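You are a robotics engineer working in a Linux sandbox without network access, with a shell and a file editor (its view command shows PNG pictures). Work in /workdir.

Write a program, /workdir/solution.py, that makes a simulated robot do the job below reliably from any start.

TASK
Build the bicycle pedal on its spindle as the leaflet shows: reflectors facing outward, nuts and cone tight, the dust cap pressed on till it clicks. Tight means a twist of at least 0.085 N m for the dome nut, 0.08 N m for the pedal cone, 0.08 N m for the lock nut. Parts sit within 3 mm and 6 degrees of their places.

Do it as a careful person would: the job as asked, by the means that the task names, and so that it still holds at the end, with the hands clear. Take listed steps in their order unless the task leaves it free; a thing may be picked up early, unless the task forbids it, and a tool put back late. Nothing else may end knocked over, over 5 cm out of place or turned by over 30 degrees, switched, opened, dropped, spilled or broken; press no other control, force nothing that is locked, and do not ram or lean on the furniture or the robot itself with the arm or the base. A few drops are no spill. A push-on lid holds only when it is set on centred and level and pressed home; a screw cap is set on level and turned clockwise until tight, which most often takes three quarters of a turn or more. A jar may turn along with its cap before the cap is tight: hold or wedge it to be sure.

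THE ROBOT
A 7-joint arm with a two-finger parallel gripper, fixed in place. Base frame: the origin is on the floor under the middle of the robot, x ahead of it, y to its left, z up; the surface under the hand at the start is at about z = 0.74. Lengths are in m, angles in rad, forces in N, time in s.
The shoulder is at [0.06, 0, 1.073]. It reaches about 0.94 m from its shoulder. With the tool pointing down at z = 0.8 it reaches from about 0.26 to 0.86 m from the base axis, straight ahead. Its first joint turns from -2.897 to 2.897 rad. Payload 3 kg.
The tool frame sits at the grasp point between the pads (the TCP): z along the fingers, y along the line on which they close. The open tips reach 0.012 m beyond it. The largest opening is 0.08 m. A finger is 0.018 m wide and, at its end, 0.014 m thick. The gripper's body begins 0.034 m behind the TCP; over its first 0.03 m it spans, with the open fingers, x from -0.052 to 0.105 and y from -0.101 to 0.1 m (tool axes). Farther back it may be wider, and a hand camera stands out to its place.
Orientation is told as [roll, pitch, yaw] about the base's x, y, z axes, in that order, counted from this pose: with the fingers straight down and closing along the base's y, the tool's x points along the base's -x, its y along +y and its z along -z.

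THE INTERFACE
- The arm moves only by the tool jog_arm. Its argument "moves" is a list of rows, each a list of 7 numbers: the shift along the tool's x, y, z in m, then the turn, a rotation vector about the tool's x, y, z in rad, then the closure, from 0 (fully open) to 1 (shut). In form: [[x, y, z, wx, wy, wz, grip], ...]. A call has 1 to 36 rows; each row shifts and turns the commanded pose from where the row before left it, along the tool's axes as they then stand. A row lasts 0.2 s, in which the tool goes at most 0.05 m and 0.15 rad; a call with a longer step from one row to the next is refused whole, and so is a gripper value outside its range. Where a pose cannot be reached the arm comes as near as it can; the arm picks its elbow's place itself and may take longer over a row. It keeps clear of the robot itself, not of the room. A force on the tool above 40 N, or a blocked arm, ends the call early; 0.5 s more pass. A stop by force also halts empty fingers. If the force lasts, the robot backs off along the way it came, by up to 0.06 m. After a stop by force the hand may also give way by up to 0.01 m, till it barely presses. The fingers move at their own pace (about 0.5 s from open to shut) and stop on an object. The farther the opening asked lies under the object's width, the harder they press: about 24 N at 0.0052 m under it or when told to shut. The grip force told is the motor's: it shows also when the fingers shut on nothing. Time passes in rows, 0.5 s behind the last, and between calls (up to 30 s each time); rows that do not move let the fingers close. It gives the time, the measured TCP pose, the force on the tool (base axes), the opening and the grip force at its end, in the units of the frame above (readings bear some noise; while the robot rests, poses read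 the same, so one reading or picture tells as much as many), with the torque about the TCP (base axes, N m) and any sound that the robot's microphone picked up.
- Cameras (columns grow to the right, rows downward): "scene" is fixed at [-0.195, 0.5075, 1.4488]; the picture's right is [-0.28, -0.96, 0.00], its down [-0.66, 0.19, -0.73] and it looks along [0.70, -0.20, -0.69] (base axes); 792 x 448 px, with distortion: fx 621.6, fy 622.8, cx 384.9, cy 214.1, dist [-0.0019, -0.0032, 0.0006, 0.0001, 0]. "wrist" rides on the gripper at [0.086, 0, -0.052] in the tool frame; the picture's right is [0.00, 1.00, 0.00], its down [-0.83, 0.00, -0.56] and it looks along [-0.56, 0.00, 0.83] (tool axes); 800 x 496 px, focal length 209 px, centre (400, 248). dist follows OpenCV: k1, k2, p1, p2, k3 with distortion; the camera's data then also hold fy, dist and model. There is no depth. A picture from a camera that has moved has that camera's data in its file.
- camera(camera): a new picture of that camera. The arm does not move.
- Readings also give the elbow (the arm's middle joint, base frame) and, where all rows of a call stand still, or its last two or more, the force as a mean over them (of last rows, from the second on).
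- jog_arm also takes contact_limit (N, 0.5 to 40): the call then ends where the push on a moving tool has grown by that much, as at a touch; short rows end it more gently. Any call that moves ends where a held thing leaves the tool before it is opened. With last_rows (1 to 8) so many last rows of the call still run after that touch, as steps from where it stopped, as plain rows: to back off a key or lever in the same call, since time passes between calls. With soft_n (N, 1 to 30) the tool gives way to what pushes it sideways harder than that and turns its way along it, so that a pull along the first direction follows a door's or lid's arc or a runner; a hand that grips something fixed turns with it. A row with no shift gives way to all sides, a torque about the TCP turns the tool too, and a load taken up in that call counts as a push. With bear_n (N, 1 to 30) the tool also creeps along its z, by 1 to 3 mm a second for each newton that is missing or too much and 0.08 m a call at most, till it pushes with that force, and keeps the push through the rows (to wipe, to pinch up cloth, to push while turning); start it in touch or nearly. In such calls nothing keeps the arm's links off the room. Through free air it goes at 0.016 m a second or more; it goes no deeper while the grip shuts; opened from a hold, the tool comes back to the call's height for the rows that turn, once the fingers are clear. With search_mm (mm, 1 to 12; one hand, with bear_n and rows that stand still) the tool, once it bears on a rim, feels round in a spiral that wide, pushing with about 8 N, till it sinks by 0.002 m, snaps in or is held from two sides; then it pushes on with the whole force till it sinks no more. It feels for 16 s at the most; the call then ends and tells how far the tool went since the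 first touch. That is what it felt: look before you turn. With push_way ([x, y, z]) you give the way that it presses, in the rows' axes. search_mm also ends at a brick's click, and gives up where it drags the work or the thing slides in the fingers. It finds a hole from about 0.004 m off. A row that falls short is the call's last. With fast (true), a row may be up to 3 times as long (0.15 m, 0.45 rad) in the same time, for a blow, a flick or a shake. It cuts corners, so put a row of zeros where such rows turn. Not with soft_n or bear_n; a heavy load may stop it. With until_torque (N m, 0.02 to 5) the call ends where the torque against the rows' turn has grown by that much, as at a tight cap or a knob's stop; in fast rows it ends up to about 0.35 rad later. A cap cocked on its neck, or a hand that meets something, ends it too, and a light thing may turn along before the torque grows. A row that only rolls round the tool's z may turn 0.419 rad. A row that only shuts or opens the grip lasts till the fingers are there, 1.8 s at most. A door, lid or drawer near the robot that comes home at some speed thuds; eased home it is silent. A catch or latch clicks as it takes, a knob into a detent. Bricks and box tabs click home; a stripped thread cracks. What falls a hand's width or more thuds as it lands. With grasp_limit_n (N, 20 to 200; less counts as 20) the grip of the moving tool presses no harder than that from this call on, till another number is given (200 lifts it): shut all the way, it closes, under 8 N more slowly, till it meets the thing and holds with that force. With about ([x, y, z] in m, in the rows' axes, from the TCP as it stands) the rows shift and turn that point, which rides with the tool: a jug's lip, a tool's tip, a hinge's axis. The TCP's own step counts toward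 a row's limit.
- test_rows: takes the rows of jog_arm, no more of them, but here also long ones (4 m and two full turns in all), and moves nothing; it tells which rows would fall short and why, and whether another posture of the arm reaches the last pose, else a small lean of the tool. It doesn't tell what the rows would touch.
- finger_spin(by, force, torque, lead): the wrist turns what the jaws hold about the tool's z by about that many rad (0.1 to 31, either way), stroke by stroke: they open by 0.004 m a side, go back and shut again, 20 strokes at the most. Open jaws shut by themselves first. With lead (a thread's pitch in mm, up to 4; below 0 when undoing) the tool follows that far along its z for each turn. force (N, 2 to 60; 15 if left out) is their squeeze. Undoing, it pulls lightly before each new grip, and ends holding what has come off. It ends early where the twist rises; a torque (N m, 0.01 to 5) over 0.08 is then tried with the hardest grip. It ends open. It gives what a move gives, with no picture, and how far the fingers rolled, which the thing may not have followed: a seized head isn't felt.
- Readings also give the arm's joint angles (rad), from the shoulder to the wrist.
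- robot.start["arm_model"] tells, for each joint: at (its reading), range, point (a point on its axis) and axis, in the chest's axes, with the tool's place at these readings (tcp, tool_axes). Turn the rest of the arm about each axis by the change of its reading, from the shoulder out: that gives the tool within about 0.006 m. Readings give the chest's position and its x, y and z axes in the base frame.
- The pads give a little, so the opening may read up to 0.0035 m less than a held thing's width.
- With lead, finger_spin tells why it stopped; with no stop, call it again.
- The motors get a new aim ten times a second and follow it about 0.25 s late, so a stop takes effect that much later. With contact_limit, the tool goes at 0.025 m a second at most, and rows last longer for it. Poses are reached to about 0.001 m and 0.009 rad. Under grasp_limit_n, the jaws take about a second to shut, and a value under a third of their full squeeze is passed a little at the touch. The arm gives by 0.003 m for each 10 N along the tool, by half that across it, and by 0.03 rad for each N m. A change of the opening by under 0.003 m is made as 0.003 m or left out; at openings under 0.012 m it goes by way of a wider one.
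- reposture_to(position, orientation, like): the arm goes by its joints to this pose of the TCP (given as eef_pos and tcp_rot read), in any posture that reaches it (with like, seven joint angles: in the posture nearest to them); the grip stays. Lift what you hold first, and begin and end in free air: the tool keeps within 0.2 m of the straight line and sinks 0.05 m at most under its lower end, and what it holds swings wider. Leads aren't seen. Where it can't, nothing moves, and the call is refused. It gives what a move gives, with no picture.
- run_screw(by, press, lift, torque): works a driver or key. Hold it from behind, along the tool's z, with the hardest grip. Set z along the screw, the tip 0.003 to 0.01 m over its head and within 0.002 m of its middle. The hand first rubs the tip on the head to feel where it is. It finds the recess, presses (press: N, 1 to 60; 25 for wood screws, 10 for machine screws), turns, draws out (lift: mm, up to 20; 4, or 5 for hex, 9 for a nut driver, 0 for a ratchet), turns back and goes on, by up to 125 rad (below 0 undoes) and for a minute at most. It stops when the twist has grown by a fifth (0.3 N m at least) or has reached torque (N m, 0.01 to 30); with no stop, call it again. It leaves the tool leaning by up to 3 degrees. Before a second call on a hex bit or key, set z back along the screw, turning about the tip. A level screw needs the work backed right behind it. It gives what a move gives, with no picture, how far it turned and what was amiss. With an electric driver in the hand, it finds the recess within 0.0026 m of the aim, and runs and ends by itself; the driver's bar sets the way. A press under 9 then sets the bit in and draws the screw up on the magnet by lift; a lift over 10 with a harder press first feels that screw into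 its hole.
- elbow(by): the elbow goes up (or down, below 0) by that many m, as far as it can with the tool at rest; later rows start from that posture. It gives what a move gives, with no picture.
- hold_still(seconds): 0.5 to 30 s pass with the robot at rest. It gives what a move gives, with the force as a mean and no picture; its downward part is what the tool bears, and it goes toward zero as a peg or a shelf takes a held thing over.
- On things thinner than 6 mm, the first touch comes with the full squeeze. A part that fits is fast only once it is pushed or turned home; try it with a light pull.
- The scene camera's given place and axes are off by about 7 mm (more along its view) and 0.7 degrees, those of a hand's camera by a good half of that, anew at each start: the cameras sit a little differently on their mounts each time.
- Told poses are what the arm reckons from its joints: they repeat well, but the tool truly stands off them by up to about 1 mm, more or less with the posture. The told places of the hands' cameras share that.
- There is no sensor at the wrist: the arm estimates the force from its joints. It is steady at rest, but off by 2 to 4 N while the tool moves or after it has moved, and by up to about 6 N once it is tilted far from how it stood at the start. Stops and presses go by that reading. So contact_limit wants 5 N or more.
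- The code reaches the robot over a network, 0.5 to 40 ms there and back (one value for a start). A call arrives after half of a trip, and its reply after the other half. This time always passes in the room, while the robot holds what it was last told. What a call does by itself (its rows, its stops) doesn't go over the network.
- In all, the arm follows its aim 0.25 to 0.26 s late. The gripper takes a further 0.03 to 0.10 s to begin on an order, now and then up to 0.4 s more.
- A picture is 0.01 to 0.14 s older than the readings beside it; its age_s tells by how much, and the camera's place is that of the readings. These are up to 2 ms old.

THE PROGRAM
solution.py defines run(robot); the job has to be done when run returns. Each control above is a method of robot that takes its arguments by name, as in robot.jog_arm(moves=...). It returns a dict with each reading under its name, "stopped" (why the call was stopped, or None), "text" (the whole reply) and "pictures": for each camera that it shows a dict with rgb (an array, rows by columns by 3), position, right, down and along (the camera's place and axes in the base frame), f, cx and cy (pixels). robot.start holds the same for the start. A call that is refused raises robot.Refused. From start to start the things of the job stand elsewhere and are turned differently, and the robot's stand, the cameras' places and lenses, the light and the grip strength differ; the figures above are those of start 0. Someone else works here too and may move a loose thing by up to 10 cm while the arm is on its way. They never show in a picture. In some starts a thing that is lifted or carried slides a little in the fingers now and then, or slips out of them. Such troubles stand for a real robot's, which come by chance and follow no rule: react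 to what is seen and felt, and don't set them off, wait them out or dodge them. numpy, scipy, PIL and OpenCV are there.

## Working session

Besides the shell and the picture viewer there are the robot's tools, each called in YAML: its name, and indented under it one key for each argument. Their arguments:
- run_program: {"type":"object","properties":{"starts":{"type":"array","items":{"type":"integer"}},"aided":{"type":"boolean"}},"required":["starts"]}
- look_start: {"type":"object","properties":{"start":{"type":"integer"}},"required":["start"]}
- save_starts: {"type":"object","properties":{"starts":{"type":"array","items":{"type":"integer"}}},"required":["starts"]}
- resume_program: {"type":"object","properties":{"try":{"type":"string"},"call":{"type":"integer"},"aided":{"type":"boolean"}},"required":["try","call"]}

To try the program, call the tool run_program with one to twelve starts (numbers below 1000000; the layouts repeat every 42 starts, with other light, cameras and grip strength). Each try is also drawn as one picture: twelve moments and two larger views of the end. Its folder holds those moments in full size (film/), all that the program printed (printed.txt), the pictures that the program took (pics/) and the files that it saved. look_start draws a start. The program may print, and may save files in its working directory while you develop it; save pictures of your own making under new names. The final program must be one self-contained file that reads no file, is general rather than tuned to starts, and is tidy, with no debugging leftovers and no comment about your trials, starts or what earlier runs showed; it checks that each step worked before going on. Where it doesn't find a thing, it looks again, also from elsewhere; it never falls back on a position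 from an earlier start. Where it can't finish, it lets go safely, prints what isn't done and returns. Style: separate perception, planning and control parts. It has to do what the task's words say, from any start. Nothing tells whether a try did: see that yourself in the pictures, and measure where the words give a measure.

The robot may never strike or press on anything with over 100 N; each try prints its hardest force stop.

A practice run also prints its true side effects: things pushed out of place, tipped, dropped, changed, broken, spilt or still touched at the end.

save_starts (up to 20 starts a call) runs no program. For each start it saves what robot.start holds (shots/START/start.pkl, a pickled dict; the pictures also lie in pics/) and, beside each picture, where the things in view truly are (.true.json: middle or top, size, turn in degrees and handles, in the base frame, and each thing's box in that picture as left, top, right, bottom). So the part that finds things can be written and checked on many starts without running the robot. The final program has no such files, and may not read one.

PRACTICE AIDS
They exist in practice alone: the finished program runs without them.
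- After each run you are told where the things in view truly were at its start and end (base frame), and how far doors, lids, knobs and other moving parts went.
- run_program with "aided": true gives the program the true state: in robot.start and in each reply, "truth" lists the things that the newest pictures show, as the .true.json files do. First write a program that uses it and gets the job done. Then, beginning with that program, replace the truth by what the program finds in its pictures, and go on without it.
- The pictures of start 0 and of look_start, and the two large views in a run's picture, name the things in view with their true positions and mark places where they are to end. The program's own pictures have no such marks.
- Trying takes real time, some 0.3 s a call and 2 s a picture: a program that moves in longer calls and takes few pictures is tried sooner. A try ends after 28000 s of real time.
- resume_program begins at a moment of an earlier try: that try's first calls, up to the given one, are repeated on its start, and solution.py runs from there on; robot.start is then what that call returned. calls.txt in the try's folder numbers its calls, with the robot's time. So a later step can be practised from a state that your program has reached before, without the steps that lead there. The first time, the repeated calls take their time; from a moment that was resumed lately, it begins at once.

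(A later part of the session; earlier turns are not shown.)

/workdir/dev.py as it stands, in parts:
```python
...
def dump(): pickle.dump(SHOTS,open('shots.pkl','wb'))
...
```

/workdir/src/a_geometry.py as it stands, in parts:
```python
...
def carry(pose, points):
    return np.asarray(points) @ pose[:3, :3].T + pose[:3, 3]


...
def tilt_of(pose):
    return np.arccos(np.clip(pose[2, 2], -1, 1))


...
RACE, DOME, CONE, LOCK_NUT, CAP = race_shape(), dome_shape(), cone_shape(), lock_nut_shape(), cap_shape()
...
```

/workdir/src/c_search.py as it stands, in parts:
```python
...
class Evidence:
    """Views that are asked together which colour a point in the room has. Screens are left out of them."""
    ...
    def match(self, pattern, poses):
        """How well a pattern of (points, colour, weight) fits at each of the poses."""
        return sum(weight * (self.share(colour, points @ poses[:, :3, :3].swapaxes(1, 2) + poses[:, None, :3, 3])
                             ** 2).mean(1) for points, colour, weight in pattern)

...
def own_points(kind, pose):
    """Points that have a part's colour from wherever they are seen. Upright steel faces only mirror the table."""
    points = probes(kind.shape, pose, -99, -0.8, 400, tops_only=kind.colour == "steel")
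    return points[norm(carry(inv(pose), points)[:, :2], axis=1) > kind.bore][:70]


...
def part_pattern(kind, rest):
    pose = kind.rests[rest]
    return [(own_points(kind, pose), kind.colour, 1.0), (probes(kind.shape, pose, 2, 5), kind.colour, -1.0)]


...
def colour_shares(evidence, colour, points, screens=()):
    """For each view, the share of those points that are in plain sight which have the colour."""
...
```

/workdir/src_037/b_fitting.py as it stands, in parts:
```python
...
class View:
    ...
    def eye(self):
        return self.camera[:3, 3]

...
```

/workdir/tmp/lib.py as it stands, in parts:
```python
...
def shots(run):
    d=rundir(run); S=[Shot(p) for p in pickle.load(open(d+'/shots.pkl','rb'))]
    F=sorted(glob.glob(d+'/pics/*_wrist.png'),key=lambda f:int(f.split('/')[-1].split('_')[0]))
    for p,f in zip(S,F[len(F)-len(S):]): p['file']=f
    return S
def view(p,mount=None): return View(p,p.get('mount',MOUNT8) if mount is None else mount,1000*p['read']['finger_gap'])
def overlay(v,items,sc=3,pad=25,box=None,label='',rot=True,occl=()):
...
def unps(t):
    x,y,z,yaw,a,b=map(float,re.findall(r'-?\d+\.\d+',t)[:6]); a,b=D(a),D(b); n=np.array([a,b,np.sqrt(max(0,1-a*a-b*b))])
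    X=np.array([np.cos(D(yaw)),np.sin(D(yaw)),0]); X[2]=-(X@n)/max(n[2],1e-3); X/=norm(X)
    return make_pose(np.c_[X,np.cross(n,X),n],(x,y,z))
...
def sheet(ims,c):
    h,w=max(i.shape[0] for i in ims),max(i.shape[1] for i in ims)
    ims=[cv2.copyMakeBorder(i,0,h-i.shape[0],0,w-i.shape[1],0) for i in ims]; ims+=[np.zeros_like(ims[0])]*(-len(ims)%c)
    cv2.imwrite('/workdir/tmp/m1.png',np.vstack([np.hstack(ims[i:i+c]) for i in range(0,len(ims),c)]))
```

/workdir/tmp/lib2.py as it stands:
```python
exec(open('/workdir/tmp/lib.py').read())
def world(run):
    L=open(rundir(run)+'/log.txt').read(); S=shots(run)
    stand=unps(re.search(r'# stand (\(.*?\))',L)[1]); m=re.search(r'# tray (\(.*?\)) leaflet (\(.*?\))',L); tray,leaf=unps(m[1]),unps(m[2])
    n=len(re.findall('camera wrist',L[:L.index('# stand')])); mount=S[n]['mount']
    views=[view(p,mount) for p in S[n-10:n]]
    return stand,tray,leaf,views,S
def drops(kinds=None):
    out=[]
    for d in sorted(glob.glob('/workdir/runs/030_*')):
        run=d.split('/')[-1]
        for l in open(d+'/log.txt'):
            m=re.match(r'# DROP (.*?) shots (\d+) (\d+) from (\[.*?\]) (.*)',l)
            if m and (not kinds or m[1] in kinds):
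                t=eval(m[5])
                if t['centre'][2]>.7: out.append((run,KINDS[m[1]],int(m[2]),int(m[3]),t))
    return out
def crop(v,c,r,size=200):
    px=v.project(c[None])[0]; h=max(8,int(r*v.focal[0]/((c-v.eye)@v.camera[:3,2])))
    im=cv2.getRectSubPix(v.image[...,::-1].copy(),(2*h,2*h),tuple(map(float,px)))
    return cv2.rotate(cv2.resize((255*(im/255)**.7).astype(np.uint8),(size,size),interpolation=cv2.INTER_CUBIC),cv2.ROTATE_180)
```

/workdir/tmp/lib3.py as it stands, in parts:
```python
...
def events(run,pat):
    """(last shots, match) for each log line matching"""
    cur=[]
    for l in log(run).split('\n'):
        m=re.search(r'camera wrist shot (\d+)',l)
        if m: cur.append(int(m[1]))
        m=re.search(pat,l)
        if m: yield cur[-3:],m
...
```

run_program:
  starts: [84,87,89,90,91,92,94,98,99,100]
  aided: true

```text
start 84: the program ran to its end; ended at 1654 s after 675 calls; force stops 0; side effects: none; picture: runs/042_start84/film.png
truly, at the start (base frame, m): pedal ball race middle [0.576, 0.184, 0.762], turned -47.0 degrees; pedal ball race middle [0.617, 0.233, 0.762], turned -47.0 degrees; pedal frame middle [0.304, 0.305, 0.782], turned -97.0 degrees; rubber tread middle [0.329, 0.385, 0.774], turned -30.0 degrees; pedal reflector middle [0.534, 0.32, 0.779], turned 133.0 degrees; rubber tread middle [0.261, 0.429, 0.774], turned 140.0 degrees; pedal reflector middle [0.568, 0.284, 0.779], turned -47.0 degrees; end plate middle [0.511, 0.25, 0.764], turned -47.0 degrees; dome nut middle [0.454, 0.433, 0.747], turned 7.0 degrees; dome nut middle [0.729, 0.427, 0.747], turned -67.0 degrees; pedal cone middle [0.488, 0.102, 0.745], turned -85.0 degrees; lock nut middle [0.425, 0.303, 0.744], turned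 -33.0 degrees; dust cap middle [0.346, 0.456, 0.757], turned 115.0 degrees
truly, at the end (base frame, m): pedal frame middle [0.395, 0.394, 0.821], turned -46.0 degrees; rubber tread middle [0.415, 0.373, 0.816], turned -48.0 degrees; rubber tread middle [0.375, 0.415, 0.816], turned 134.0 degrees; pedal reflector middle [0.422, 0.366, 0.819], turned -48.0 degrees; end plate middle [0.395, 0.394, 0.852], turned -46.0 degrees; dome nut middle [0.375, 0.414, 0.861], turned -61.0 degrees; dome nut middle [0.414, 0.374, 0.861], turned -54.0 degrees; dust cap middle [0.395, 0.394, 0.872], turned 74.0 degrees; pedal leaflet middle [0.521, 0.645, 0.873], turned -30.0 degrees; pedal parts board middle [0.553, 0.249, 0.753], turned -46.0 degrees
Setback: the part has left the fingers.
Setback: the part has left the fingers.
Setback: the part has left the fingers.
The pedal is built.

start 87: the program ran to its end; ended at 1536 s after 608 calls; force stops 0; side effects: none; picture: runs/042_start87/film.png
truly, at the start (base frame, m): pedal ball race middle [0.506, 0.266, 0.762], turned -48.0 degrees; pedal ball race middle [0.548, 0.314, 0.762], turned -48.0 degrees; pedal frame middle [0.208, 0.666, 0.782], turned 48.0 degrees; rubber tread middle [0.441, 0.521, 0.774], turned 16.0 degrees; pedal reflector middle [0.468, 0.403, 0.779], turned 132.0 degrees; rubber tread middle [0.32, 0.394, 0.774], turned -57.0 degrees; pedal reflector middle [0.501, 0.366, 0.779], turned -48.0 degrees; end plate middle [0.443, 0.334, 0.764], turned -48.0 degrees; dome nut middle [0.501, 0.592, 0.747], turned 159.0 degrees; dome nut middle [0.245, 0.387, 0.747], turned 67.0 degrees; pedal cone middle [0.267, 0.621, 0.745], turned -159.0 degrees; lock nut middle [0.505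, 0.543, 0.744], turned -65.0 degrees; dust cap middle [0.25, 0.509, 0.757], turned 27.0 degrees; pedal parts board middle [0.485, 0.331, 0.753], turned -48.0 degrees
truly, at the end (base frame, m): pedal frame middle [0.36, 0.5, 0.821], turned 134.0 degrees; rubber tread middle [0.38, 0.479, 0.816], turned -48.0 degrees; pedal reflector middle [0.334, 0.528, 0.819], turned 131.0 degrees; rubber tread middle [0.34, 0.521, 0.816], turned 132.0 degrees; end plate middle [0.36, 0.5, 0.852], turned -46.0 degrees; dome nut middle [0.379, 0.48, 0.861], turned -138.0 degrees; dome nut middle [0.34, 0.521, 0.861], turned 116.0 degrees; dust cap middle [0.36, 0.5, 0.872], turned -3.0 degrees; pedal parts board middle [0.486, 0.331, 0.753], turned -48.0 degrees; pedal leaflet middle [0.556, 0.803, 0.873], turned -49.0 degrees
Setback: the part has left the fingers.
Setback: the part has left the fingers.
The pedal is built.

start 89: the program ran to its end; ended at 1458 s after 827 calls; force stops 0; side effects: none; picture: runs/042_start89/film.png
truly, at the start (base frame, m): pedal ball race middle [0.387, 0.395, 0.762], turned -54.0 degrees; pedal ball race middle [0.433, 0.438, 0.762], turned -54.0 degrees; pedal frame middle [0.152, 0.633, 0.782], turned -123.0 degrees; rubber tread middle [0.186, 0.729, 0.774], turned 30.0 degrees; pedal reflector middle [0.362, 0.535, 0.779], turned 126.0 degrees; rubber tread middle [0.347, 0.627, 0.774], turned -85.0 degrees; pedal reflector middle [0.392, 0.495, 0.779], turned -54.0 degrees; end plate middle [0.33, 0.468, 0.764], turned -54.0 degrees; dome nut middle [0.316, 0.377, 0.747], turned -152.0 degrees; dome nut middle [0.209, 0.689, 0.747], turned -92.0 degrees; pedal cone middle [0.045, 0.581, 0.745],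 turned -76.0 degrees; lock nut middle [0.416, 0.578, 0.744], turned -73.0 degrees; dust cap middle [0.03, 0.761, 0.757], turned -51.0 degrees; pedal parts board middle [0.372, 0.462, 0.753], turned -54.0 degrees
truly, at the end (base frame, m): pedal ball race middle [0.447, 0.436, 0.762], turned -63.0 degrees; pedal frame middle [0.218, 0.571, 0.821], turned -45.0 degrees; rubber tread middle [0.198, 0.592, 0.816], turned 135.0 degrees; pedal reflector middle [0.246, 0.543, 0.82], turned -45.0 degrees; rubber tread middle [0.239, 0.55, 0.816], turned -46.0 degrees; pedal reflector middle [0.191, 0.598, 0.819], turned 134.0 degrees; end plate middle [0.308, 0.493, 0.765], turned -59.0 degrees; dome nut middle [0.316, 0.377, 0.747], turned -152.0 degrees; dome nut middle [0.209, 0.689, 0.747], turned -92.0 degrees; pedal cone middle [0.045, 0.581, 0.745], turned -76.0 degrees; lock nut middle [0.416, 0.578, 0.744], turned -73.0 degrees; dust cap middle [0.03, 0.761, 0.757], turned -51.0 degrees; pedal leaflet middle [0.437, 0.795, 0.873], turned -37.0 degrees; pedal parts board middle [0.389, 0.467, 0.753], turned -61.0 degrees
Setback: the part has left the fingers.
Setback: the part has left the fingers.
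Setback: the part has left the fingers.
Setback: the part has left the fingers.
Setback: the part has left the fingers.
Setback: the part has left the fingers.
Setback: the jaws closed to 4.1 mm on the end plate.
Setback: the end plate is not where it was.
Stopped: the end plate is nowhere to be seen.
Not done: the end plate is not fitted; the dome nut is not fitted; the dome nut is not fitted; the upper ball race is not fitted; the cone is not fitted; the lock nut is not fitted; the dust cap is not fitted.

start 90: the program ran to its end; ended at 2538 s after 1133 calls; force stops 0; side effects: none; picture: runs/042_start90/film.png
truly, at the start (base frame, m): pedal ball race middle [0.496, -0.523, 0.762], turned -135.0 degrees; pedal ball race middle [0.546, -0.563, 0.762], turned -135.0 degrees; pedal frame middle [0.829, -0.21, 0.782], turned 61.0 degrees; rubber tread middle [0.742, -0.314, 0.774], turned -110.0 degrees; pedal reflector middle [0.631, -0.478, 0.779], turned 45.0 degrees; rubber tread middle [0.708, -0.181, 0.774], turned -21.0 degrees; pedal reflector middle [0.595, -0.513, 0.779], turned -135.0 degrees; end plate middle [0.56, -0.457, 0.764], turned -135.0 degrees; dome nut middle [0.358, -0.532, 0.747], turned -114.0 degrees; dome nut middle [0.478, -0.341, 0.747], turned 38.0 degrees; pedal cone middle [0.597, -0.325, 0.745], turned 111.0 degrees; lock nut middle [0.452, -0.568, 0.744], turned -75.0 degrees; dust cap middle [0.562, -0.172, 0.757], turned 36.0 degrees
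truly, at the end (base frame, m): pedal frame middle [0.642, -0.359, 0.821], turned 46.0 degrees; rubber tread middle [0.623, -0.38, 0.816], turned -132.0 degrees; rubber tread middle [0.663, -0.338, 0.816], turned 46.0 degrees; pedal reflector middle [0.67, -0.331, 0.819], turned 46.0 degrees; end plate middle [0.642, -0.359, 0.852], turned -133.0 degrees; dome nut middle [0.623, -0.379, 0.861], turned -37.0 degrees; dome nut middle [0.662, -0.339, 0.861], turned 101.0 degrees; dust cap middle [0.642, -0.359, 0.872], turned 26.0 degrees; pedal parts board middle [0.557, -0.501, 0.753], turned -135.0 degrees; pedal leaflet middle [0.902, -0.512, 0.873], turned -140.0 degrees
Setback: the part has left the fingers.
Setback: the part has left the fingers.
Setback: the part has left the fingers.
Setback: the part has left the fingers.
Setback: the part has left the fingers.
Setback: the part has left the fingers.
Setback: the part has left the fingers.
Setback: the jaws closed to 0.0 mm on the dome nut.
The pedal is built.

start 91: the program ran to its end; ended at 2309 s after 953 calls; force stops 0; side effects: none; picture: runs/042_start91/film.png
truly, at the start (base frame, m): pedal ball race middle [0.484, 0.495, 0.762], turned -53.0 degrees; pedal ball race middle [0.53, 0.538, 0.762], turned -53.0 degrees; pedal frame middle [0.194, 0.662, 0.782], turned -73.0 degrees; rubber tread middle [0.324, 0.439, 0.774], turned -112.0 degrees; pedal reflector middle [0.458, 0.634, 0.779], turned 127.0 degrees; rubber tread middle [0.352, 0.649, 0.774], turned 134.0 degrees; pedal reflector middle [0.488, 0.594, 0.779], turned -53.0 degrees; end plate middle [0.427, 0.567, 0.764], turned -53.0 degrees; dome nut middle [0.346, 0.713, 0.747], turned 126.0 degrees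; dome nut middle [0.4, 0.381, 0.747], turned -122.0 degrees; pedal cone middle [0.594, 0.493, 0.745], turned -42.0 degrees; lock nut middle [0.288, 0.464, 0.744], turned -7.0 degrees; dust cap middle [0.24, 0.809, 0.757], turned 179.0 degrees
truly, at the end (base frame, m): pedal frame middle [0.289, 0.571, 0.821], turned -46.0 degrees; rubber tread middle [0.268, 0.592, 0.816], turned 136.0 degrees; rubber tread middle [0.31, 0.55, 0.816], turned -47.0 degrees; pedal reflector middle [0.261, 0.599, 0.819], turned 136.0 degrees; end plate middle [0.288, 0.571, 0.852], turned -45.0 degrees; dome nut middle [0.308, 0.551, 0.861], turned 149.0 degrees; dome nut middle [0.269, 0.591, 0.862], turned -10.0 degrees; dust cap middle [0.289, 0.571, 0.872], turned -178.0 degrees; pedal parts board middle [0.469, 0.561, 0.753], turned -53.0 degrees; pedal leaflet middle [0.565, 0.822, 0.873], turned -43.0 degrees
Setback: the part has left the fingers.
Setback: the part has left the fingers.
Setback: the part has left the fingers.
Setback: the part has left the fingers.
Setback: the reflector is not where it was.
Setback: the part has left the fingers.
Setback: the part has left the fingers.
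Setback: the dome nut is not in its place.
The pedal is built.

start 92: the program ran to its end; ended at 1972 s after 834 calls; force stops 0; side effects: none; picture: runs/042_start92/film.png
truly, at the start (base frame, m): pedal ball race middle [0.473, 0.367, 0.762], turned -53.0 degrees; pedal ball race middle [0.519, 0.41, 0.762], turned -53.0 degrees; pedal frame middle [0.216, 0.366, 0.782], turned 83.0 degrees; rubber tread middle [0.078, 0.571, 0.774], turned -62.0 degrees; pedal reflector middle [0.448, 0.506, 0.779], turned 127.0 degrees; rubber tread middle [0.289, 0.572, 0.774], turned -135.0 degrees; pedal reflector middle [0.477, 0.466, 0.779], turned -53.0 degrees; end plate middle [0.416, 0.439, 0.764], turned -53.0 degrees; dome nut middle [0.154, 0.66, 0.747], turned 131.0 degrees; dome nut middle [0.46, 0.289, 0.747], turned 20.0 degrees; pedal cone middle [0.313, 0.287, 0.745], turned -141.0 degrees; lock nut middle [0.374, 0.361, 0.744], turned 143.0 degrees; dust cap middle [0.175, 0.601, 0.757], turned -64.0 degrees
truly, at the end (base frame, m): pedal frame middle [0.288, 0.501, 0.821], turned 137.0 degrees; rubber tread middle [0.267, 0.521, 0.816], turned 137.0 degrees; rubber tread middle [0.31, 0.481, 0.816], turned -43.0 degrees; end plate middle [0.288, 0.501, 0.852], turned -43.0 degrees; dome nut middle [0.309, 0.481, 0.861], turned 139.0 degrees; dome nut middle [0.268, 0.52, 0.861], turned 85.0 degrees; dust cap middle [0.288, 0.501, 0.872], turned -61.0 degrees; pedal parts board middle [0.458, 0.433, 0.753], turned -53.0 degrees; pedal leaflet middle [0.531, 0.661, 0.873], turned -40.0 degrees
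Setback: the part has left the fingers.
Setback: the part has left the fingers.
Setback: the part has left the fingers.
The pedal is built.

start 94: the program ran to its end; ended at 946 s after 443 calls; force stops 0; side effects: none; picture: runs/042_start94/film.png
truly, at the start (base frame, m): pedal ball race middle [0.715, -0.057, 0.762], turned -90.0 degrees; pedal ball race middle [0.778, -0.05, 0.762], turned -90.0 degrees; pedal frame middle [0.692, 0.437, 0.782], turned -6.0 degrees; rubber tread middle [0.824, 0.42, 0.774], turned -87.0 degrees; pedal reflector middle [0.778, 0.07, 0.779], turned 90.0 degrees; rubber tread middle [0.611, 0.278, 0.774], turned -135.0 degrees; pedal reflector middle [0.778, 0.02, 0.779], turned -90.0 degrees; end plate middle [0.713, 0.035, 0.764], turned -90.0 degrees; dome nut middle [0.554, 0.092, 0.747], turned -49.0 degrees; dome nut middle [0.613, 0.043, 0.747], turned 164.0 degrees; pedal cone middle [0.618, 0.136, 0.745], turned -59.0 degrees; lock nut middle [0.533, 0.291, 0.744], turned -21.0 degrees; dust cap middle [0.765, 0.204, 0.757], turned -96.0 degrees
truly, at the end (base frame, m): pedal ball race middle [0.778, -0.05, 0.762], turned -90.0 degrees; pedal frame middle [0.708, 0.2, 0.821], turned 92.0 degrees; rubber tread middle [0.709, 0.171, 0.816], turned -91.0 degrees; pedal reflector middle [0.778, 0.07, 0.779], turned 90.0 degrees; rubber tread middle [0.707, 0.23, 0.816], turned 90.0 degrees; pedal reflector middle [0.814, 0.038, 0.743], turned -145.0 degrees; end plate middle [0.713, 0.035, 0.764], turned -90.0 degrees; dome nut middle [0.554, 0.092, 0.747], turned -49.0 degrees; dome nut middle [0.613, 0.043, 0.747], turned 164.0 degrees; pedal cone middle [0.618, 0.136, 0.745],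 turned -59.0 degrees; lock nut middle [0.533, 0.291, 0.744], turned -21.0 degrees; dust cap middle [0.58, 0.358, 0.757], turned 13.0 degrees; pedal leaflet middle [0.927, 0.143, 0.873], turned -88.0 degrees; pedal parts board middle [0.743, 0.005, 0.753], turned -90.0 degrees
Setback: the dust cap is not where it was.
Setback: the part has left the fingers.
Setback: the part has left the fingers.
Setback: the part has left the fingers.
Setback: the hand does not come down to the part.
Setback: the hand does not come down to the part.
Setback: the hand does not come down to the part.
Setback: the hand does not come down to the part.
Setback: there is no way to take the reflector.
Setback: there is no way to take the reflector.
Setback: there is no way to take the reflector.
Stopped: there were too many setbacks.
Not done: the reflector is not fitted; the reflector is not fitted; the end plate is not fitted; the dome nut is not fitted; the dome nut is not fitted; the upper ball race is not fitted; the cone is not fitted; the lock nut is not fitted; the dust cap is not fitted.

start 98: the program ran to its end; ended at 1936 s after 807 calls; force stops 0; side effects: none; picture: runs/042_start98/film.png
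truly, at the start (base frame, m): pedal ball race middle [0.521, 0.353, 0.762], turned -47.0 degrees; pedal ball race middle [0.562, 0.401, 0.762], turned -47.0 degrees; pedal frame middle [0.11, 0.585, 0.782], turned 10.0 degrees; rubber tread middle [0.385, 0.63, 0.774], turned 130.0 degrees; pedal reflector middle [0.479, 0.488, 0.779], turned 133.0 degrees; rubber tread middle [0.236, 0.456, 0.774], turned -84.0 degrees; pedal reflector middle [0.514, 0.452, 0.779], turned -47.0 degrees; end plate middle [0.456, 0.418, 0.764], turned -47.0 degrees; dome nut middle [0.444, 0.538, 0.747], turned -80.0 degrees; dome nut middle [0.253, 0.545, 0.747], turned 53.0 degrees; pedal cone middle [0.478, 0.276, 0.745], turned -61.0 degrees; lock nut middle [0.406, 0.348, 0.744], turned 9.0 degrees; dust cap middle [0.486, 0.592, 0.757], turned -119.0 degrees
truly, at the end (base frame, m): pedal frame middle [0.36, 0.571, 0.821], turned 134.0 degrees; rubber tread middle [0.381, 0.55, 0.816], turned -49.0 degrees; pedal reflector middle [0.387, 0.542, 0.819], turned -49.0 degrees; rubber tread middle [0.34, 0.592, 0.816], turned 133.0 degrees; end plate middle [0.36, 0.571, 0.852], turned -47.0 degrees; dome nut middle [0.379, 0.551, 0.861], turned -22.0 degrees; dome nut middle [0.34, 0.591, 0.861], turned 44.0 degrees; dust cap middle [0.36, 0.571, 0.872], turned -76.0 degrees; pedal parts board middle [0.499, 0.417, 0.753], turned -47.0 degrees; pedal leaflet middle [0.625, 0.781, 0.873], turned -51.0 degrees
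Setback: the part has left the fingers.
Setback: the part has left the fingers.
Setback: the part has left the fingers.
The pedal is built.

start 99: the program ran to its end; ended at 2011 s after 852 calls; force stops 0; side effects: none; picture: runs/042_start99/film.png
truly, at the start (base frame, m): pedal ball race middle [0.358, -0.565, 0.762], turned -131.0 degrees; pedal ball race middle [0.41, -0.601, 0.762], turned -131.0 degrees; pedal frame middle [0.71, -0.362, 0.782], turned -157.0 degrees; rubber tread middle [0.633, -0.549, 0.774], turned -155.0 degrees; pedal reflector middle [0.489, -0.511, 0.779], turned 49.0 degrees; rubber tread middle [0.629, -0.208, 0.774], turned -112.0 degrees; pedal reflector middle [0.457, -0.548, 0.779], turned -131.0 degrees; end plate middle [0.418, -0.494, 0.764], turned -131.0 degrees; dome nut middle [0.653, -0.429, 0.747], turned -80.0 degrees; dome nut middle [0.631, -0.347, 0.747], turned 9.0 degrees; pedal cone middle [0.284, -0.45, 0.745], turned -22.0 degrees; lock nut middle [0.555, -0.454, 0.744], turned -26.0 degrees; dust cap middle [0.557, -0.294, 0.757], turned -5.0 degrees; pedal parts board middle [0.42, -0.537, 0.753], turned -131.0 degrees
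truly, at the end (base frame, m): pedal frame middle [0.536, -0.394, 0.821], turned -136.0 degrees; rubber tread middle [0.514, -0.414, 0.816], turned -135.0 degrees; pedal reflector middle [0.564, -0.368, 0.819], turned 46.0 degrees; rubber tread middle [0.557, -0.375, 0.816], turned 46.0 degrees; end plate middle [0.536, -0.394, 0.852], turned -136.0 degrees; dome nut middle [0.515, -0.414, 0.861], turned -40.0 degrees; dome nut middle [0.556, -0.375, 0.861], turned 17.0 degrees; dust cap middle [0.536, -0.394, 0.872], turned -37.0 degrees; pedal parts board middle [0.42, -0.537, 0.753], turned -131.0 degrees; pedal leaflet middle [0.856, -0.543, 0.873], turned -130.0 degrees
Setback: the part has left the fingers.
Setback: the part has left the fingers.
Setback: the part has left the fingers.
Setback: the part has left the fingers.
Setback: the part has left the fingers.
Setback: the part has left the fingers.
Setback: the part has left the fingers.
The pedal is built.

start 100: the program ran to its end; ended at 2655 s after 1174 calls; force stops 0; side effects: none; picture: runs/042_start100/film.png
truly, at the start (base frame, m): pedal ball race middle [0.467, 0.507, 0.762], turned -37.0 degrees; pedal ball race middle [0.499, 0.561, 0.762], turned -37.0 degrees; pedal frame middle [0.153, 0.674, 0.782], turned 174.0 degrees; rubber tread middle [0.345, 0.822, 0.774], turned 121.0 degrees; pedal reflector middle [0.404, 0.633, 0.779], turned 143.0 degrees; rubber tread middle [0.065, 0.749, 0.774], turned -118.0 degrees; pedal reflector middle [0.444, 0.603, 0.779], turned -37.0 degrees; end plate middle [0.392, 0.56, 0.764], turned -37.0 degrees; dome nut middle [0.278, 0.395, 0.747], turned 95.0 degrees; dome nut middle [0.511, 0.673, 0.747], turned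 115.0 degrees; pedal cone middle [0.302, 0.438, 0.745], turned 22.0 degrees; lock nut middle [0.264, 0.603, 0.744], turned -168.0 degrees; dust cap middle [0.233, 0.542, 0.757], turned -18.0 degrees
truly, at the end (base frame, m): pedal ball race middle [0.289, 0.642, 0.86], turned 3.0 degrees; pedal frame middle [0.289, 0.642, 0.821], turned 137.0 degrees; rubber tread middle [0.268, 0.661, 0.816], turned 139.0 degrees; pedal reflector middle [0.318, 0.616, 0.819], turned -41.0 degrees; rubber tread middle [0.311, 0.622, 0.816], turned -41.0 degrees; end plate middle [0.289, 0.641, 0.852], turned -43.0 degrees; dome nut middle [0.269, 0.661, 0.861], turned 145.0 degrees; dome nut middle [0.309, 0.622, 0.861], turned 161.0 degrees; pedal cone middle [0.288, 0.642, 0.868], turned 82.0 degrees; lock nut middle [0.288, 0.642, 0.878], turned -151.0 degrees; dust cap middle [0.233, 0.542, 0.757], turned -18.0 degrees; pedal parts board middle [0.435, 0.569, 0.753], turned -38.0 degrees
Setback: the tread is not where it was.
Setback: the tread is not where it was.
Setback: the hand does not come down to the part.
Setback: the part has left the fingers.
Setback: the part has left the fingers.
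Setback: the part has left the fingers.
Setback: the part has left the fingers.
Setback: the part has left the fingers.
Setback: the cone is not where it was.
Setback: the dust cap is not where it was.
Setback: the dust cap is not where it was.
Setback: the dust cap is not where it was.
Setback: the dust cap is not where it was.
Setback: the dust cap is not where it was.
Setback: the dust cap is not where it was.
Setback: the dust cap is not where it was.
Setback: the dust cap is not where it was.
Stopped: there were too many setbacks.
Not done: the dust cap is not fitted.
```

```bash
cd /workdir; sed -n '/STEP dust cap/,$p' runs/042_start100/log.txt | grep "^#" | grep -v "lead\|tray\|flat\|edges\|seen\|orange\|frame\|elbow" | head -16 | cut -c1-130;  grep "confirm cone\|confirm tread" runs/042_start100/log.txt | cut -c1-120; cat > tmp/c7.py <<'EOF'
exec(open('/workdir/tmp/lib3.py').read())
run='042_start100'; S=shots(run); ims=[]
for ii,m in list(events(run,r'confirm dust cap (\(.*?\))'))[:4]:
    v=view(S[ii[-1]]); ims.append(crop(v,np.array([233,542,757.]),45,300))
for ii,m in list(events(run,r'confirm dust cap (\(.*?\))'))[:4]:
    v=view(S[ii[-1]]); ims.append(overlay(v,[(CAP,unps(m[1]))],sc=4,pad=14)[:300,:300])
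sheet(ims,4)
EOF
python3 tmp/c7.py
```

```text
# STEP dust cap
#  SQUARE 7.7 lag 1.7
#  SQUARE 4.4 lag 6.1
#  SQUARE 2.7 lag 5.8
#  SQUARE 6.4 lag 0.0
#  confirm dust cap (233.57 541.09 740.00 yaw 0.0 tilt -0.0 0.0) moved 0.5 0.40
# SETBACK the dust cap is not where it was [233. 541. 850.]
#  SIGHTING dust cap [233. 541. 740.] (233.31 540.68 740.00 yaw 0.0 tilt 0.0 -0.0) 1.14
#  accept dust cap (233.31 540.68 740.00 yaw 0.0 tilt 0.0 -0.0) 1.14
#  confirm dust cap (233.35 541.08 740.00 yaw 0.0 tilt 0.0 -0.0) moved 0.4 0.44
#  confirm dust cap (233.31 541.29 739.99 yaw 0.0 tilt 0.0 0.0) moved 0.2 0.40
# SETBACK the dust cap is not where it was [233. 541. 798.]
#  SIGHTING dust cap [233. 541. 740.] (233.50 540.77 740.00 yaw 0.0 tilt 0.0 -0.0) 1.13
#  accept dust cap (233.50 540.77 740.00 yaw 0.0 tilt 0.0 -0.0) 1.13
#  confirm dust cap (233.15 541.24 740.00 yaw 0.0 tilt 0.0 -0.0) moved 0.6 0.40
# SETBACK the dust cap is not where it was [233. 540. 850.]
#  confirm tread (345.41 819.55 739.99 yaw 116.9 tilt -0.0 -0.0) moved 0.9 0.43
#  confirm tread (345.25 819.63 739.98 yaw 116.9 tilt -0.0 -0.0) moved 0.2 0.40
#  confirm tread (345.01 820.18 739.99 yaw 114.3 tilt 0.0 0.0) moved 0.9 0.45
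#  confirm tread (344.93 819.63 739.97 yaw 115.2 tilt 0.0 0.0) moved 0.6 0.42
#  confirm tread (345.06 820.21 739.98 yaw 114.6 tilt 0.0 0.0) moved 0.8 0.43
#  confirm tread (345.06 819.84 739.97 yaw 115.0 tilt 0.0 -0.0) moved 0.4 0.42
#  confirm tread (402.41 401.33 740.00 yaw 109.2 tilt 0.0 -0.0) moved 5.7 0.65
#  confirm tread (402.57 401.07 739.99 yaw 109.6 tilt 0.0 -0.0) moved 0.3 0.56
#  confirm tread (445.76 402.17 750.33 yaw 43.4 tilt -39.4 41.6) moved 3.6 0.85
#  confirm tread (445.91 402.26 751.95 yaw 43.5 tilt -39.4 41.6) moved 1.6 0.67
#  confirm tread (398.90 401.75 740.00 yaw -128.9 tilt -0.0 -0.0) moved 2.0 0.58
#  confirm tread (399.36 401.94 739.98 yaw -130.0 tilt -0.0 -0.0) moved 0.5 0.58
#  confirm tread (399.38 401.99 739.96 yaw -129.8 tilt -0.0 0.0) moved 0.1 0.57
#  confirm tread (65.86 749.81 739.98 yaw -118.4 tilt -0.0 -0.0) moved 0.4 0.60
#  confirm tread (65.83 749.69 739.97 yaw -119.0 tilt -0.0 -0.0) moved 0.1 0.55
#  confirm tread (186.01 592.09 748.62 yaw 159.3 tilt 20.3 53.6) moved 66.8 0.84
#  confirm tread (185.78 591.79 750.22 yaw 159.3 tilt 20.3 53.6) moved 1.6 0.70
#  confirm tread (410.15 365.26 751.95 yaw 19.5 tilt -19.1 54.0) moved 3.8 0.76
#  confirm tread (410.12 365.22 751.95 yaw 19.5 tilt -19.1 54.0) moved 0.1 0.69
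#  confirm tread (402.22 382.61 808.00 yaw 168.0 tilt -0.0 -0.0) moved 68.1 0.73
#  confirm tread (401.42 382.57 807.99 yaw 168.8 tilt -0.0 0.0) moved 0.8 0.68
#  confirm tread (401.39 382.64 807.97 yaw 169.0 tilt -0.0 0.0) moved 0.1 0.59
#  confirm tread (390.92 381.64 755.00 yaw -8.7 tilt 56.1 -11.5) moved 1.0 0.73
#  confirm tread (390.86 381.48 755.00 yaw -12.6 tilt 56.2 -11.4) moved 0.2 0.67
#  confirm tread (401.54 380.94 739.99 yaw 18.0 tilt 0.0 0.0) moved 0.3 0.64
#  confirm tread (401.62 380.96 739.98 yaw 18.1 tilt 0.0 0.0) moved 0.1 0.62
#  confirm cone (301.66 436.96 739.99 yaw -0.0 tilt -0.0 0.0) moved 0.5 0.59
#  confirm cone (301.66 436.95 739.99 yaw -0.0 tilt -0.0 0.0) moved 0.0 0.28
#  confirm cone (338.22 518.84 740.00 yaw -0.0 tilt -0.0 0.0) moved 0.4 0.64
#  confirm cone (338.20 519.15 740.00 yaw -0.0 tilt 0.0 0.0) moved 0.3 0.63
```

View /workdir/tmp/m1.png

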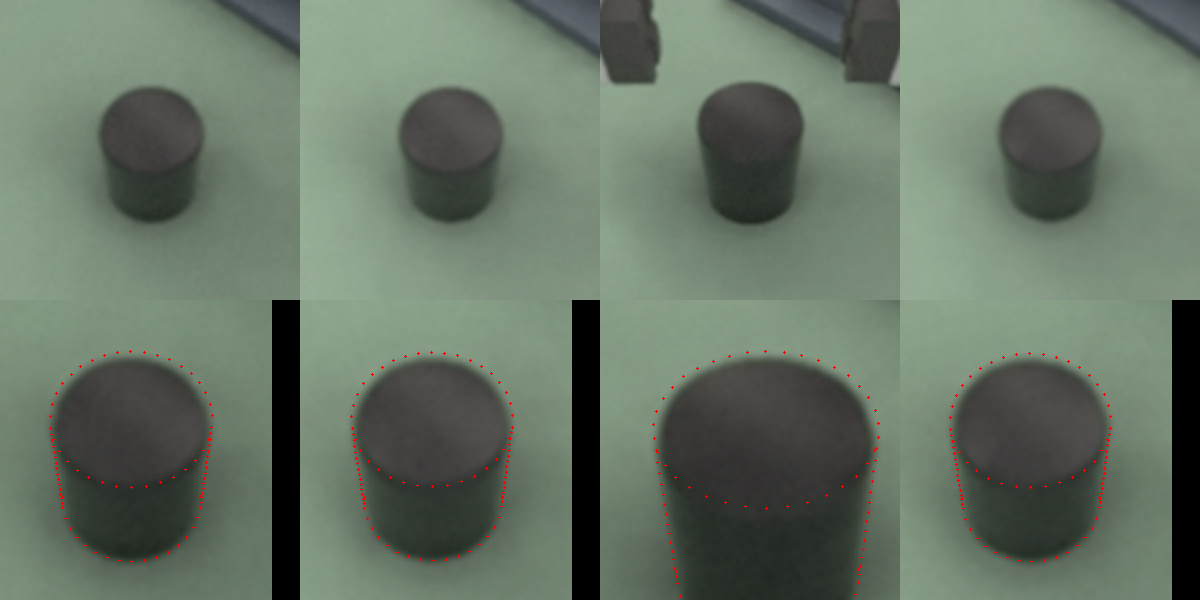

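```bash
cd /workdir; cat > tmp/c8.py <<'EOF'
exec(open('/workdir/tmp/lib3.py').read())
rows=[]
NAME={'frame':'pedal frame','tread':'rubber tread','cone':'pedal cone','reflector':'pedal reflector','ball race':'pedal ball race'}
for d in sorted(glob.glob('/workdir/runs/03[4-7]_*')+glob.glob('/workdir/runs/042_*')):
    run=d.split('/')[-1]
    try: S=shots(run)
    except Exception as e: continue
    for ii,m in events(run,r'confirm (.*?) (\(.*?\)) moved (\S+) (\S+)'):
        k,sc=KINDS[m[1]],float(m[4])
        if sc>.55 or sc==0: continue
        pose=unps(m[2]); p=S[ii[-1]]
        T=[t for t in p['truth'] or [] if t['name']==NAME.get(k.name,k.name)]
        # the log does not tell whether the axis points up or down
        c=[pose,pose.copy()]; n=pose[:3,2]*[1,1,-1]; X=np.cross(np.cross(n,pose[:3,0]),n); X/=norm(X); c[1][:3,:3]=np.c_[X,np.cross(n,X),n]
        err,pose,t=min([(norm(carry(q,k.shape.middle)-1000*np.array(t['centre'])),q,t) for q in c for t in T],key=lambda r:r[0],default=(99,pose,None))
        v=view(p); ev=Evidence([v]); pts=carry(pose,own_points(k,np.eye(4)))
        col=colour_shares(ev,k.colour,pts)[0]; mt=ev.match(part_pattern(k,0),pose[None])[0]
        rows.append((run,k.name,sc,err,col,mt,np.degrees(tilt_of(pose)),t['tilt'] if t else -1))
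pickle.dump(rows,open('tmp/conf.pkl','wb'))
print(len(rows))
for r in sorted(rows,key=lambda r:r[2]):
    if r[2]<.44 or r[3]>3.5: print('%s %-9s %.2f err %4.1f col %.2f match %.2f tilt %.0f/%d'%(r[0][1:3]+r[0][9:],*r[1:]))
EOF
python3 tmp/c8.py | awk '!s[$1 $2 $3 $4]++' | head -90
```

```text
177
3530 lock nut  0.10 err 375.3 col 0.00 match 0.00 tilt 97/0
3524 frame     0.11 err 56.8 col 0.16 match 0.07 tilt 74/0
3424 reflector 0.12 err 19.8 col 0.37 match 0.23 tilt 90/90
3537 frame     0.12 err 805.7 col 0.00 match -0.02 tilt 131/92
3536 reflector 0.15 err 20.0 col 0.34 match 0.18 tilt 92/90
3430 reflector 0.18 err 13.1 col 0.36 match 0.12 tilt 93/90
4291 reflector 0.18 err 19.0 col 0.37 match 0.19 tilt 91/90
3754 ball race 0.21 err 61.7 col 0.00 match 0.00 tilt 0/0
3530 dust cap  0.22 err 91.5 col 0.86 match 0.39 tilt 88/94
3426 reflector 0.23 err 66.6 col 0.00 match 0.00 tilt 103/90
3533 tread     0.24 err 20.1 col 0.45 match 0.03 tilt 122/90
3533 tread     0.25 err 20.8 col 0.94 match 0.17 tilt 4/90
3754 ball race 0.26 err 47.1 col 0.07 match 0.02 tilt 58/0
3530 lock nut  0.27 err 23.1 col 0.00 match 0.00 tilt 142/0
3681 tread     0.27 err  7.6 col 0.60 match 0.14 tilt 0/0
42100 cone      0.28 err 59.3 col 0.00 match 0.00 tilt 0/0
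3524 reflector 0.30 err 12.9 col 0.57 match 0.25 tilt 90/90
3772 ball race 0.31 err 15.0 col 0.10 match 0.01 tilt 0/0
3783 dust cap  0.31 err 68.2 col 0.00 match 0.00 tilt 0/0
3530 lock nut  0.33 err 35.0 col 0.12 match -0.06 tilt 90/0
3672 dust cap  0.34 err  8.5 col 0.78 match 0.23 tilt 0/0
3772 dust cap  0.35 err 83.6 col 0.00 match -0.00 tilt 0/0
3420 reflector 0.36 err 43.8 col 0.00 match -0.04 tilt 1/90
3432 frame     0.37 err  3.7 col 0.38 match -0.06 tilt 94/93
3672 dust cap  0.37 err 15.7 col 0.84 match 0.23 tilt 1/180
3683 dome nut  0.37 err 70.0 col 0.00 match 0.00 tilt 0/0
3432 reflector 0.38 err 29.0 col 0.35 match 0.15 tilt 13/90
3754 ball race 0.38 err 39.4 col 0.00 match -0.00 tilt 69/0
42100 dust cap  0.38 err  1.1 col 0.97 match 0.47 tilt 0/0
42100 dust cap  0.39 err  0.9 col 0.99 match 0.51 tilt 0/0
3432 reflector 0.40 err 36.1 col 0.99 match 0.55 tilt 1/90
3672 end plate 0.40 err  5.8 col 0.65 match 0.31 tilt 0/0
42100 tread     0.40 err  1.1 col 1.00 match 0.40 tilt 0/0
42100 dust cap  0.40 err  1.1 col 0.97 match 0.47 tilt 0/0
4289 end plate 0.40 err 15.6 col 0.15 match 0.05 tilt 94/90
3420 reflector 0.41 err 41.9 col 0.62 match 0.20 tilt 1/90
3429 dome nut  0.41 err 59.1 col 0.00 match 0.00 tilt 0/0
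3511 reflector 0.41 err  2.7 col 0.96 match 0.54 tilt 0/179
42100 dust cap  0.41 err  1.1 col 0.97 match 0.46 tilt 0/0
4294 dust cap  0.41 err  0.4 col 0.98 match 0.43 tilt 0/0
3430 reflector 0.42 err 35.4 col 0.95 match 0.60 tilt 4/90
3677 dome nut  0.42 err 57.4 col 0.00 match 0.00 tilt 0/0
3754 ball race 0.42 err 529.1 col 0.00 match 0.00 tilt 62/0
42100 tread     0.42 err  1.2 col 1.00 match 0.38 tilt 0/0
42100 dust cap  0.42 err  0.8 col 0.97 match 0.47 tilt 0/0
3424 reflector 0.43 err 30.3 col 0.98 match 0.50 tilt 18/90
3430 reflector 0.43 err 34.8 col 0.93 match 0.59 tilt 2/90
3511 reflector 0.43 err  2.6 col 0.96 match 0.58 tilt 0/179
3672 end plate 0.43 err 10.5 col 0.67 match 0.32 tilt 0/0
3743 cone      0.43 err 81.7 col 0.00 match 0.00 tilt 0/0
42100 tread     0.43 err  1.1 col 1.00 match 0.43 tilt 0/0
4290 dome nut  0.43 err 63.1 col 0.00 match 0.00 tilt 0/0
3430 reflector 0.44 err 35.4 col 0.96 match 0.55 tilt 4/90
3431 tread     0.45 err  9.5 col 0.92 match 0.43 tilt 1/0
3424 reflector 0.46 err 31.2 col 1.00 match 0.47 tilt 15/90
3511 lock nut  0.46 err 63.9 col 0.00 match 0.00 tilt 0/0
4289 end plate 0.47 err 15.6 col 0.28 match 0.10 tilt 93/90
3431 tread     0.48 err  9.2 col 0.96 match 0.40 tilt 1/0
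3432 reflector 0.48 err 35.3 col 0.96 match 0.60 tilt 3/90
3432 reflector 0.49 err 33.9 col 0.99 match 0.50 tilt 9/90
3424 reflector 0.50 err 28.1 col 0.74 match 0.44 tilt 22/90
3426 reflector 0.50 err 70.7 col 0.00 match 0.00 tilt 102/90
3432 reflector 0.50 err 33.4 col 0.77 match 0.45 tilt 12/90
3524 reflector 0.50 err  9.5 col 0.28 match 0.10 tilt 90/90
3424 reflector 0.51 err 34.0 col 0.95 match 0.59 tilt 3/90
3430 reflector 0.51 err 34.8 col 0.95 match 0.57 tilt 2/90
3754 ball race 0.51 err 39.2 col 0.00 match 0.00 tilt 69/0
4298 frame     0.52 err  4.7 col 0.05 match -0.13 tilt 93/93
3424 reflector 0.53 err 31.1 col 0.90 match 0.56 tilt 14/90
3432 reflector 0.53 err 33.3 col 0.97 match 0.54 tilt 2/90
3681 lock nut  0.53 err 57.4 col 0.00 match 0.00 tilt 0/0
3755 reflector 0.55 err 17.2 col 0.97 match 0.54 tilt 36/73
3775 ball race 0.55 err  6.1 col 0.21 match 0.02 tilt 123/0
```

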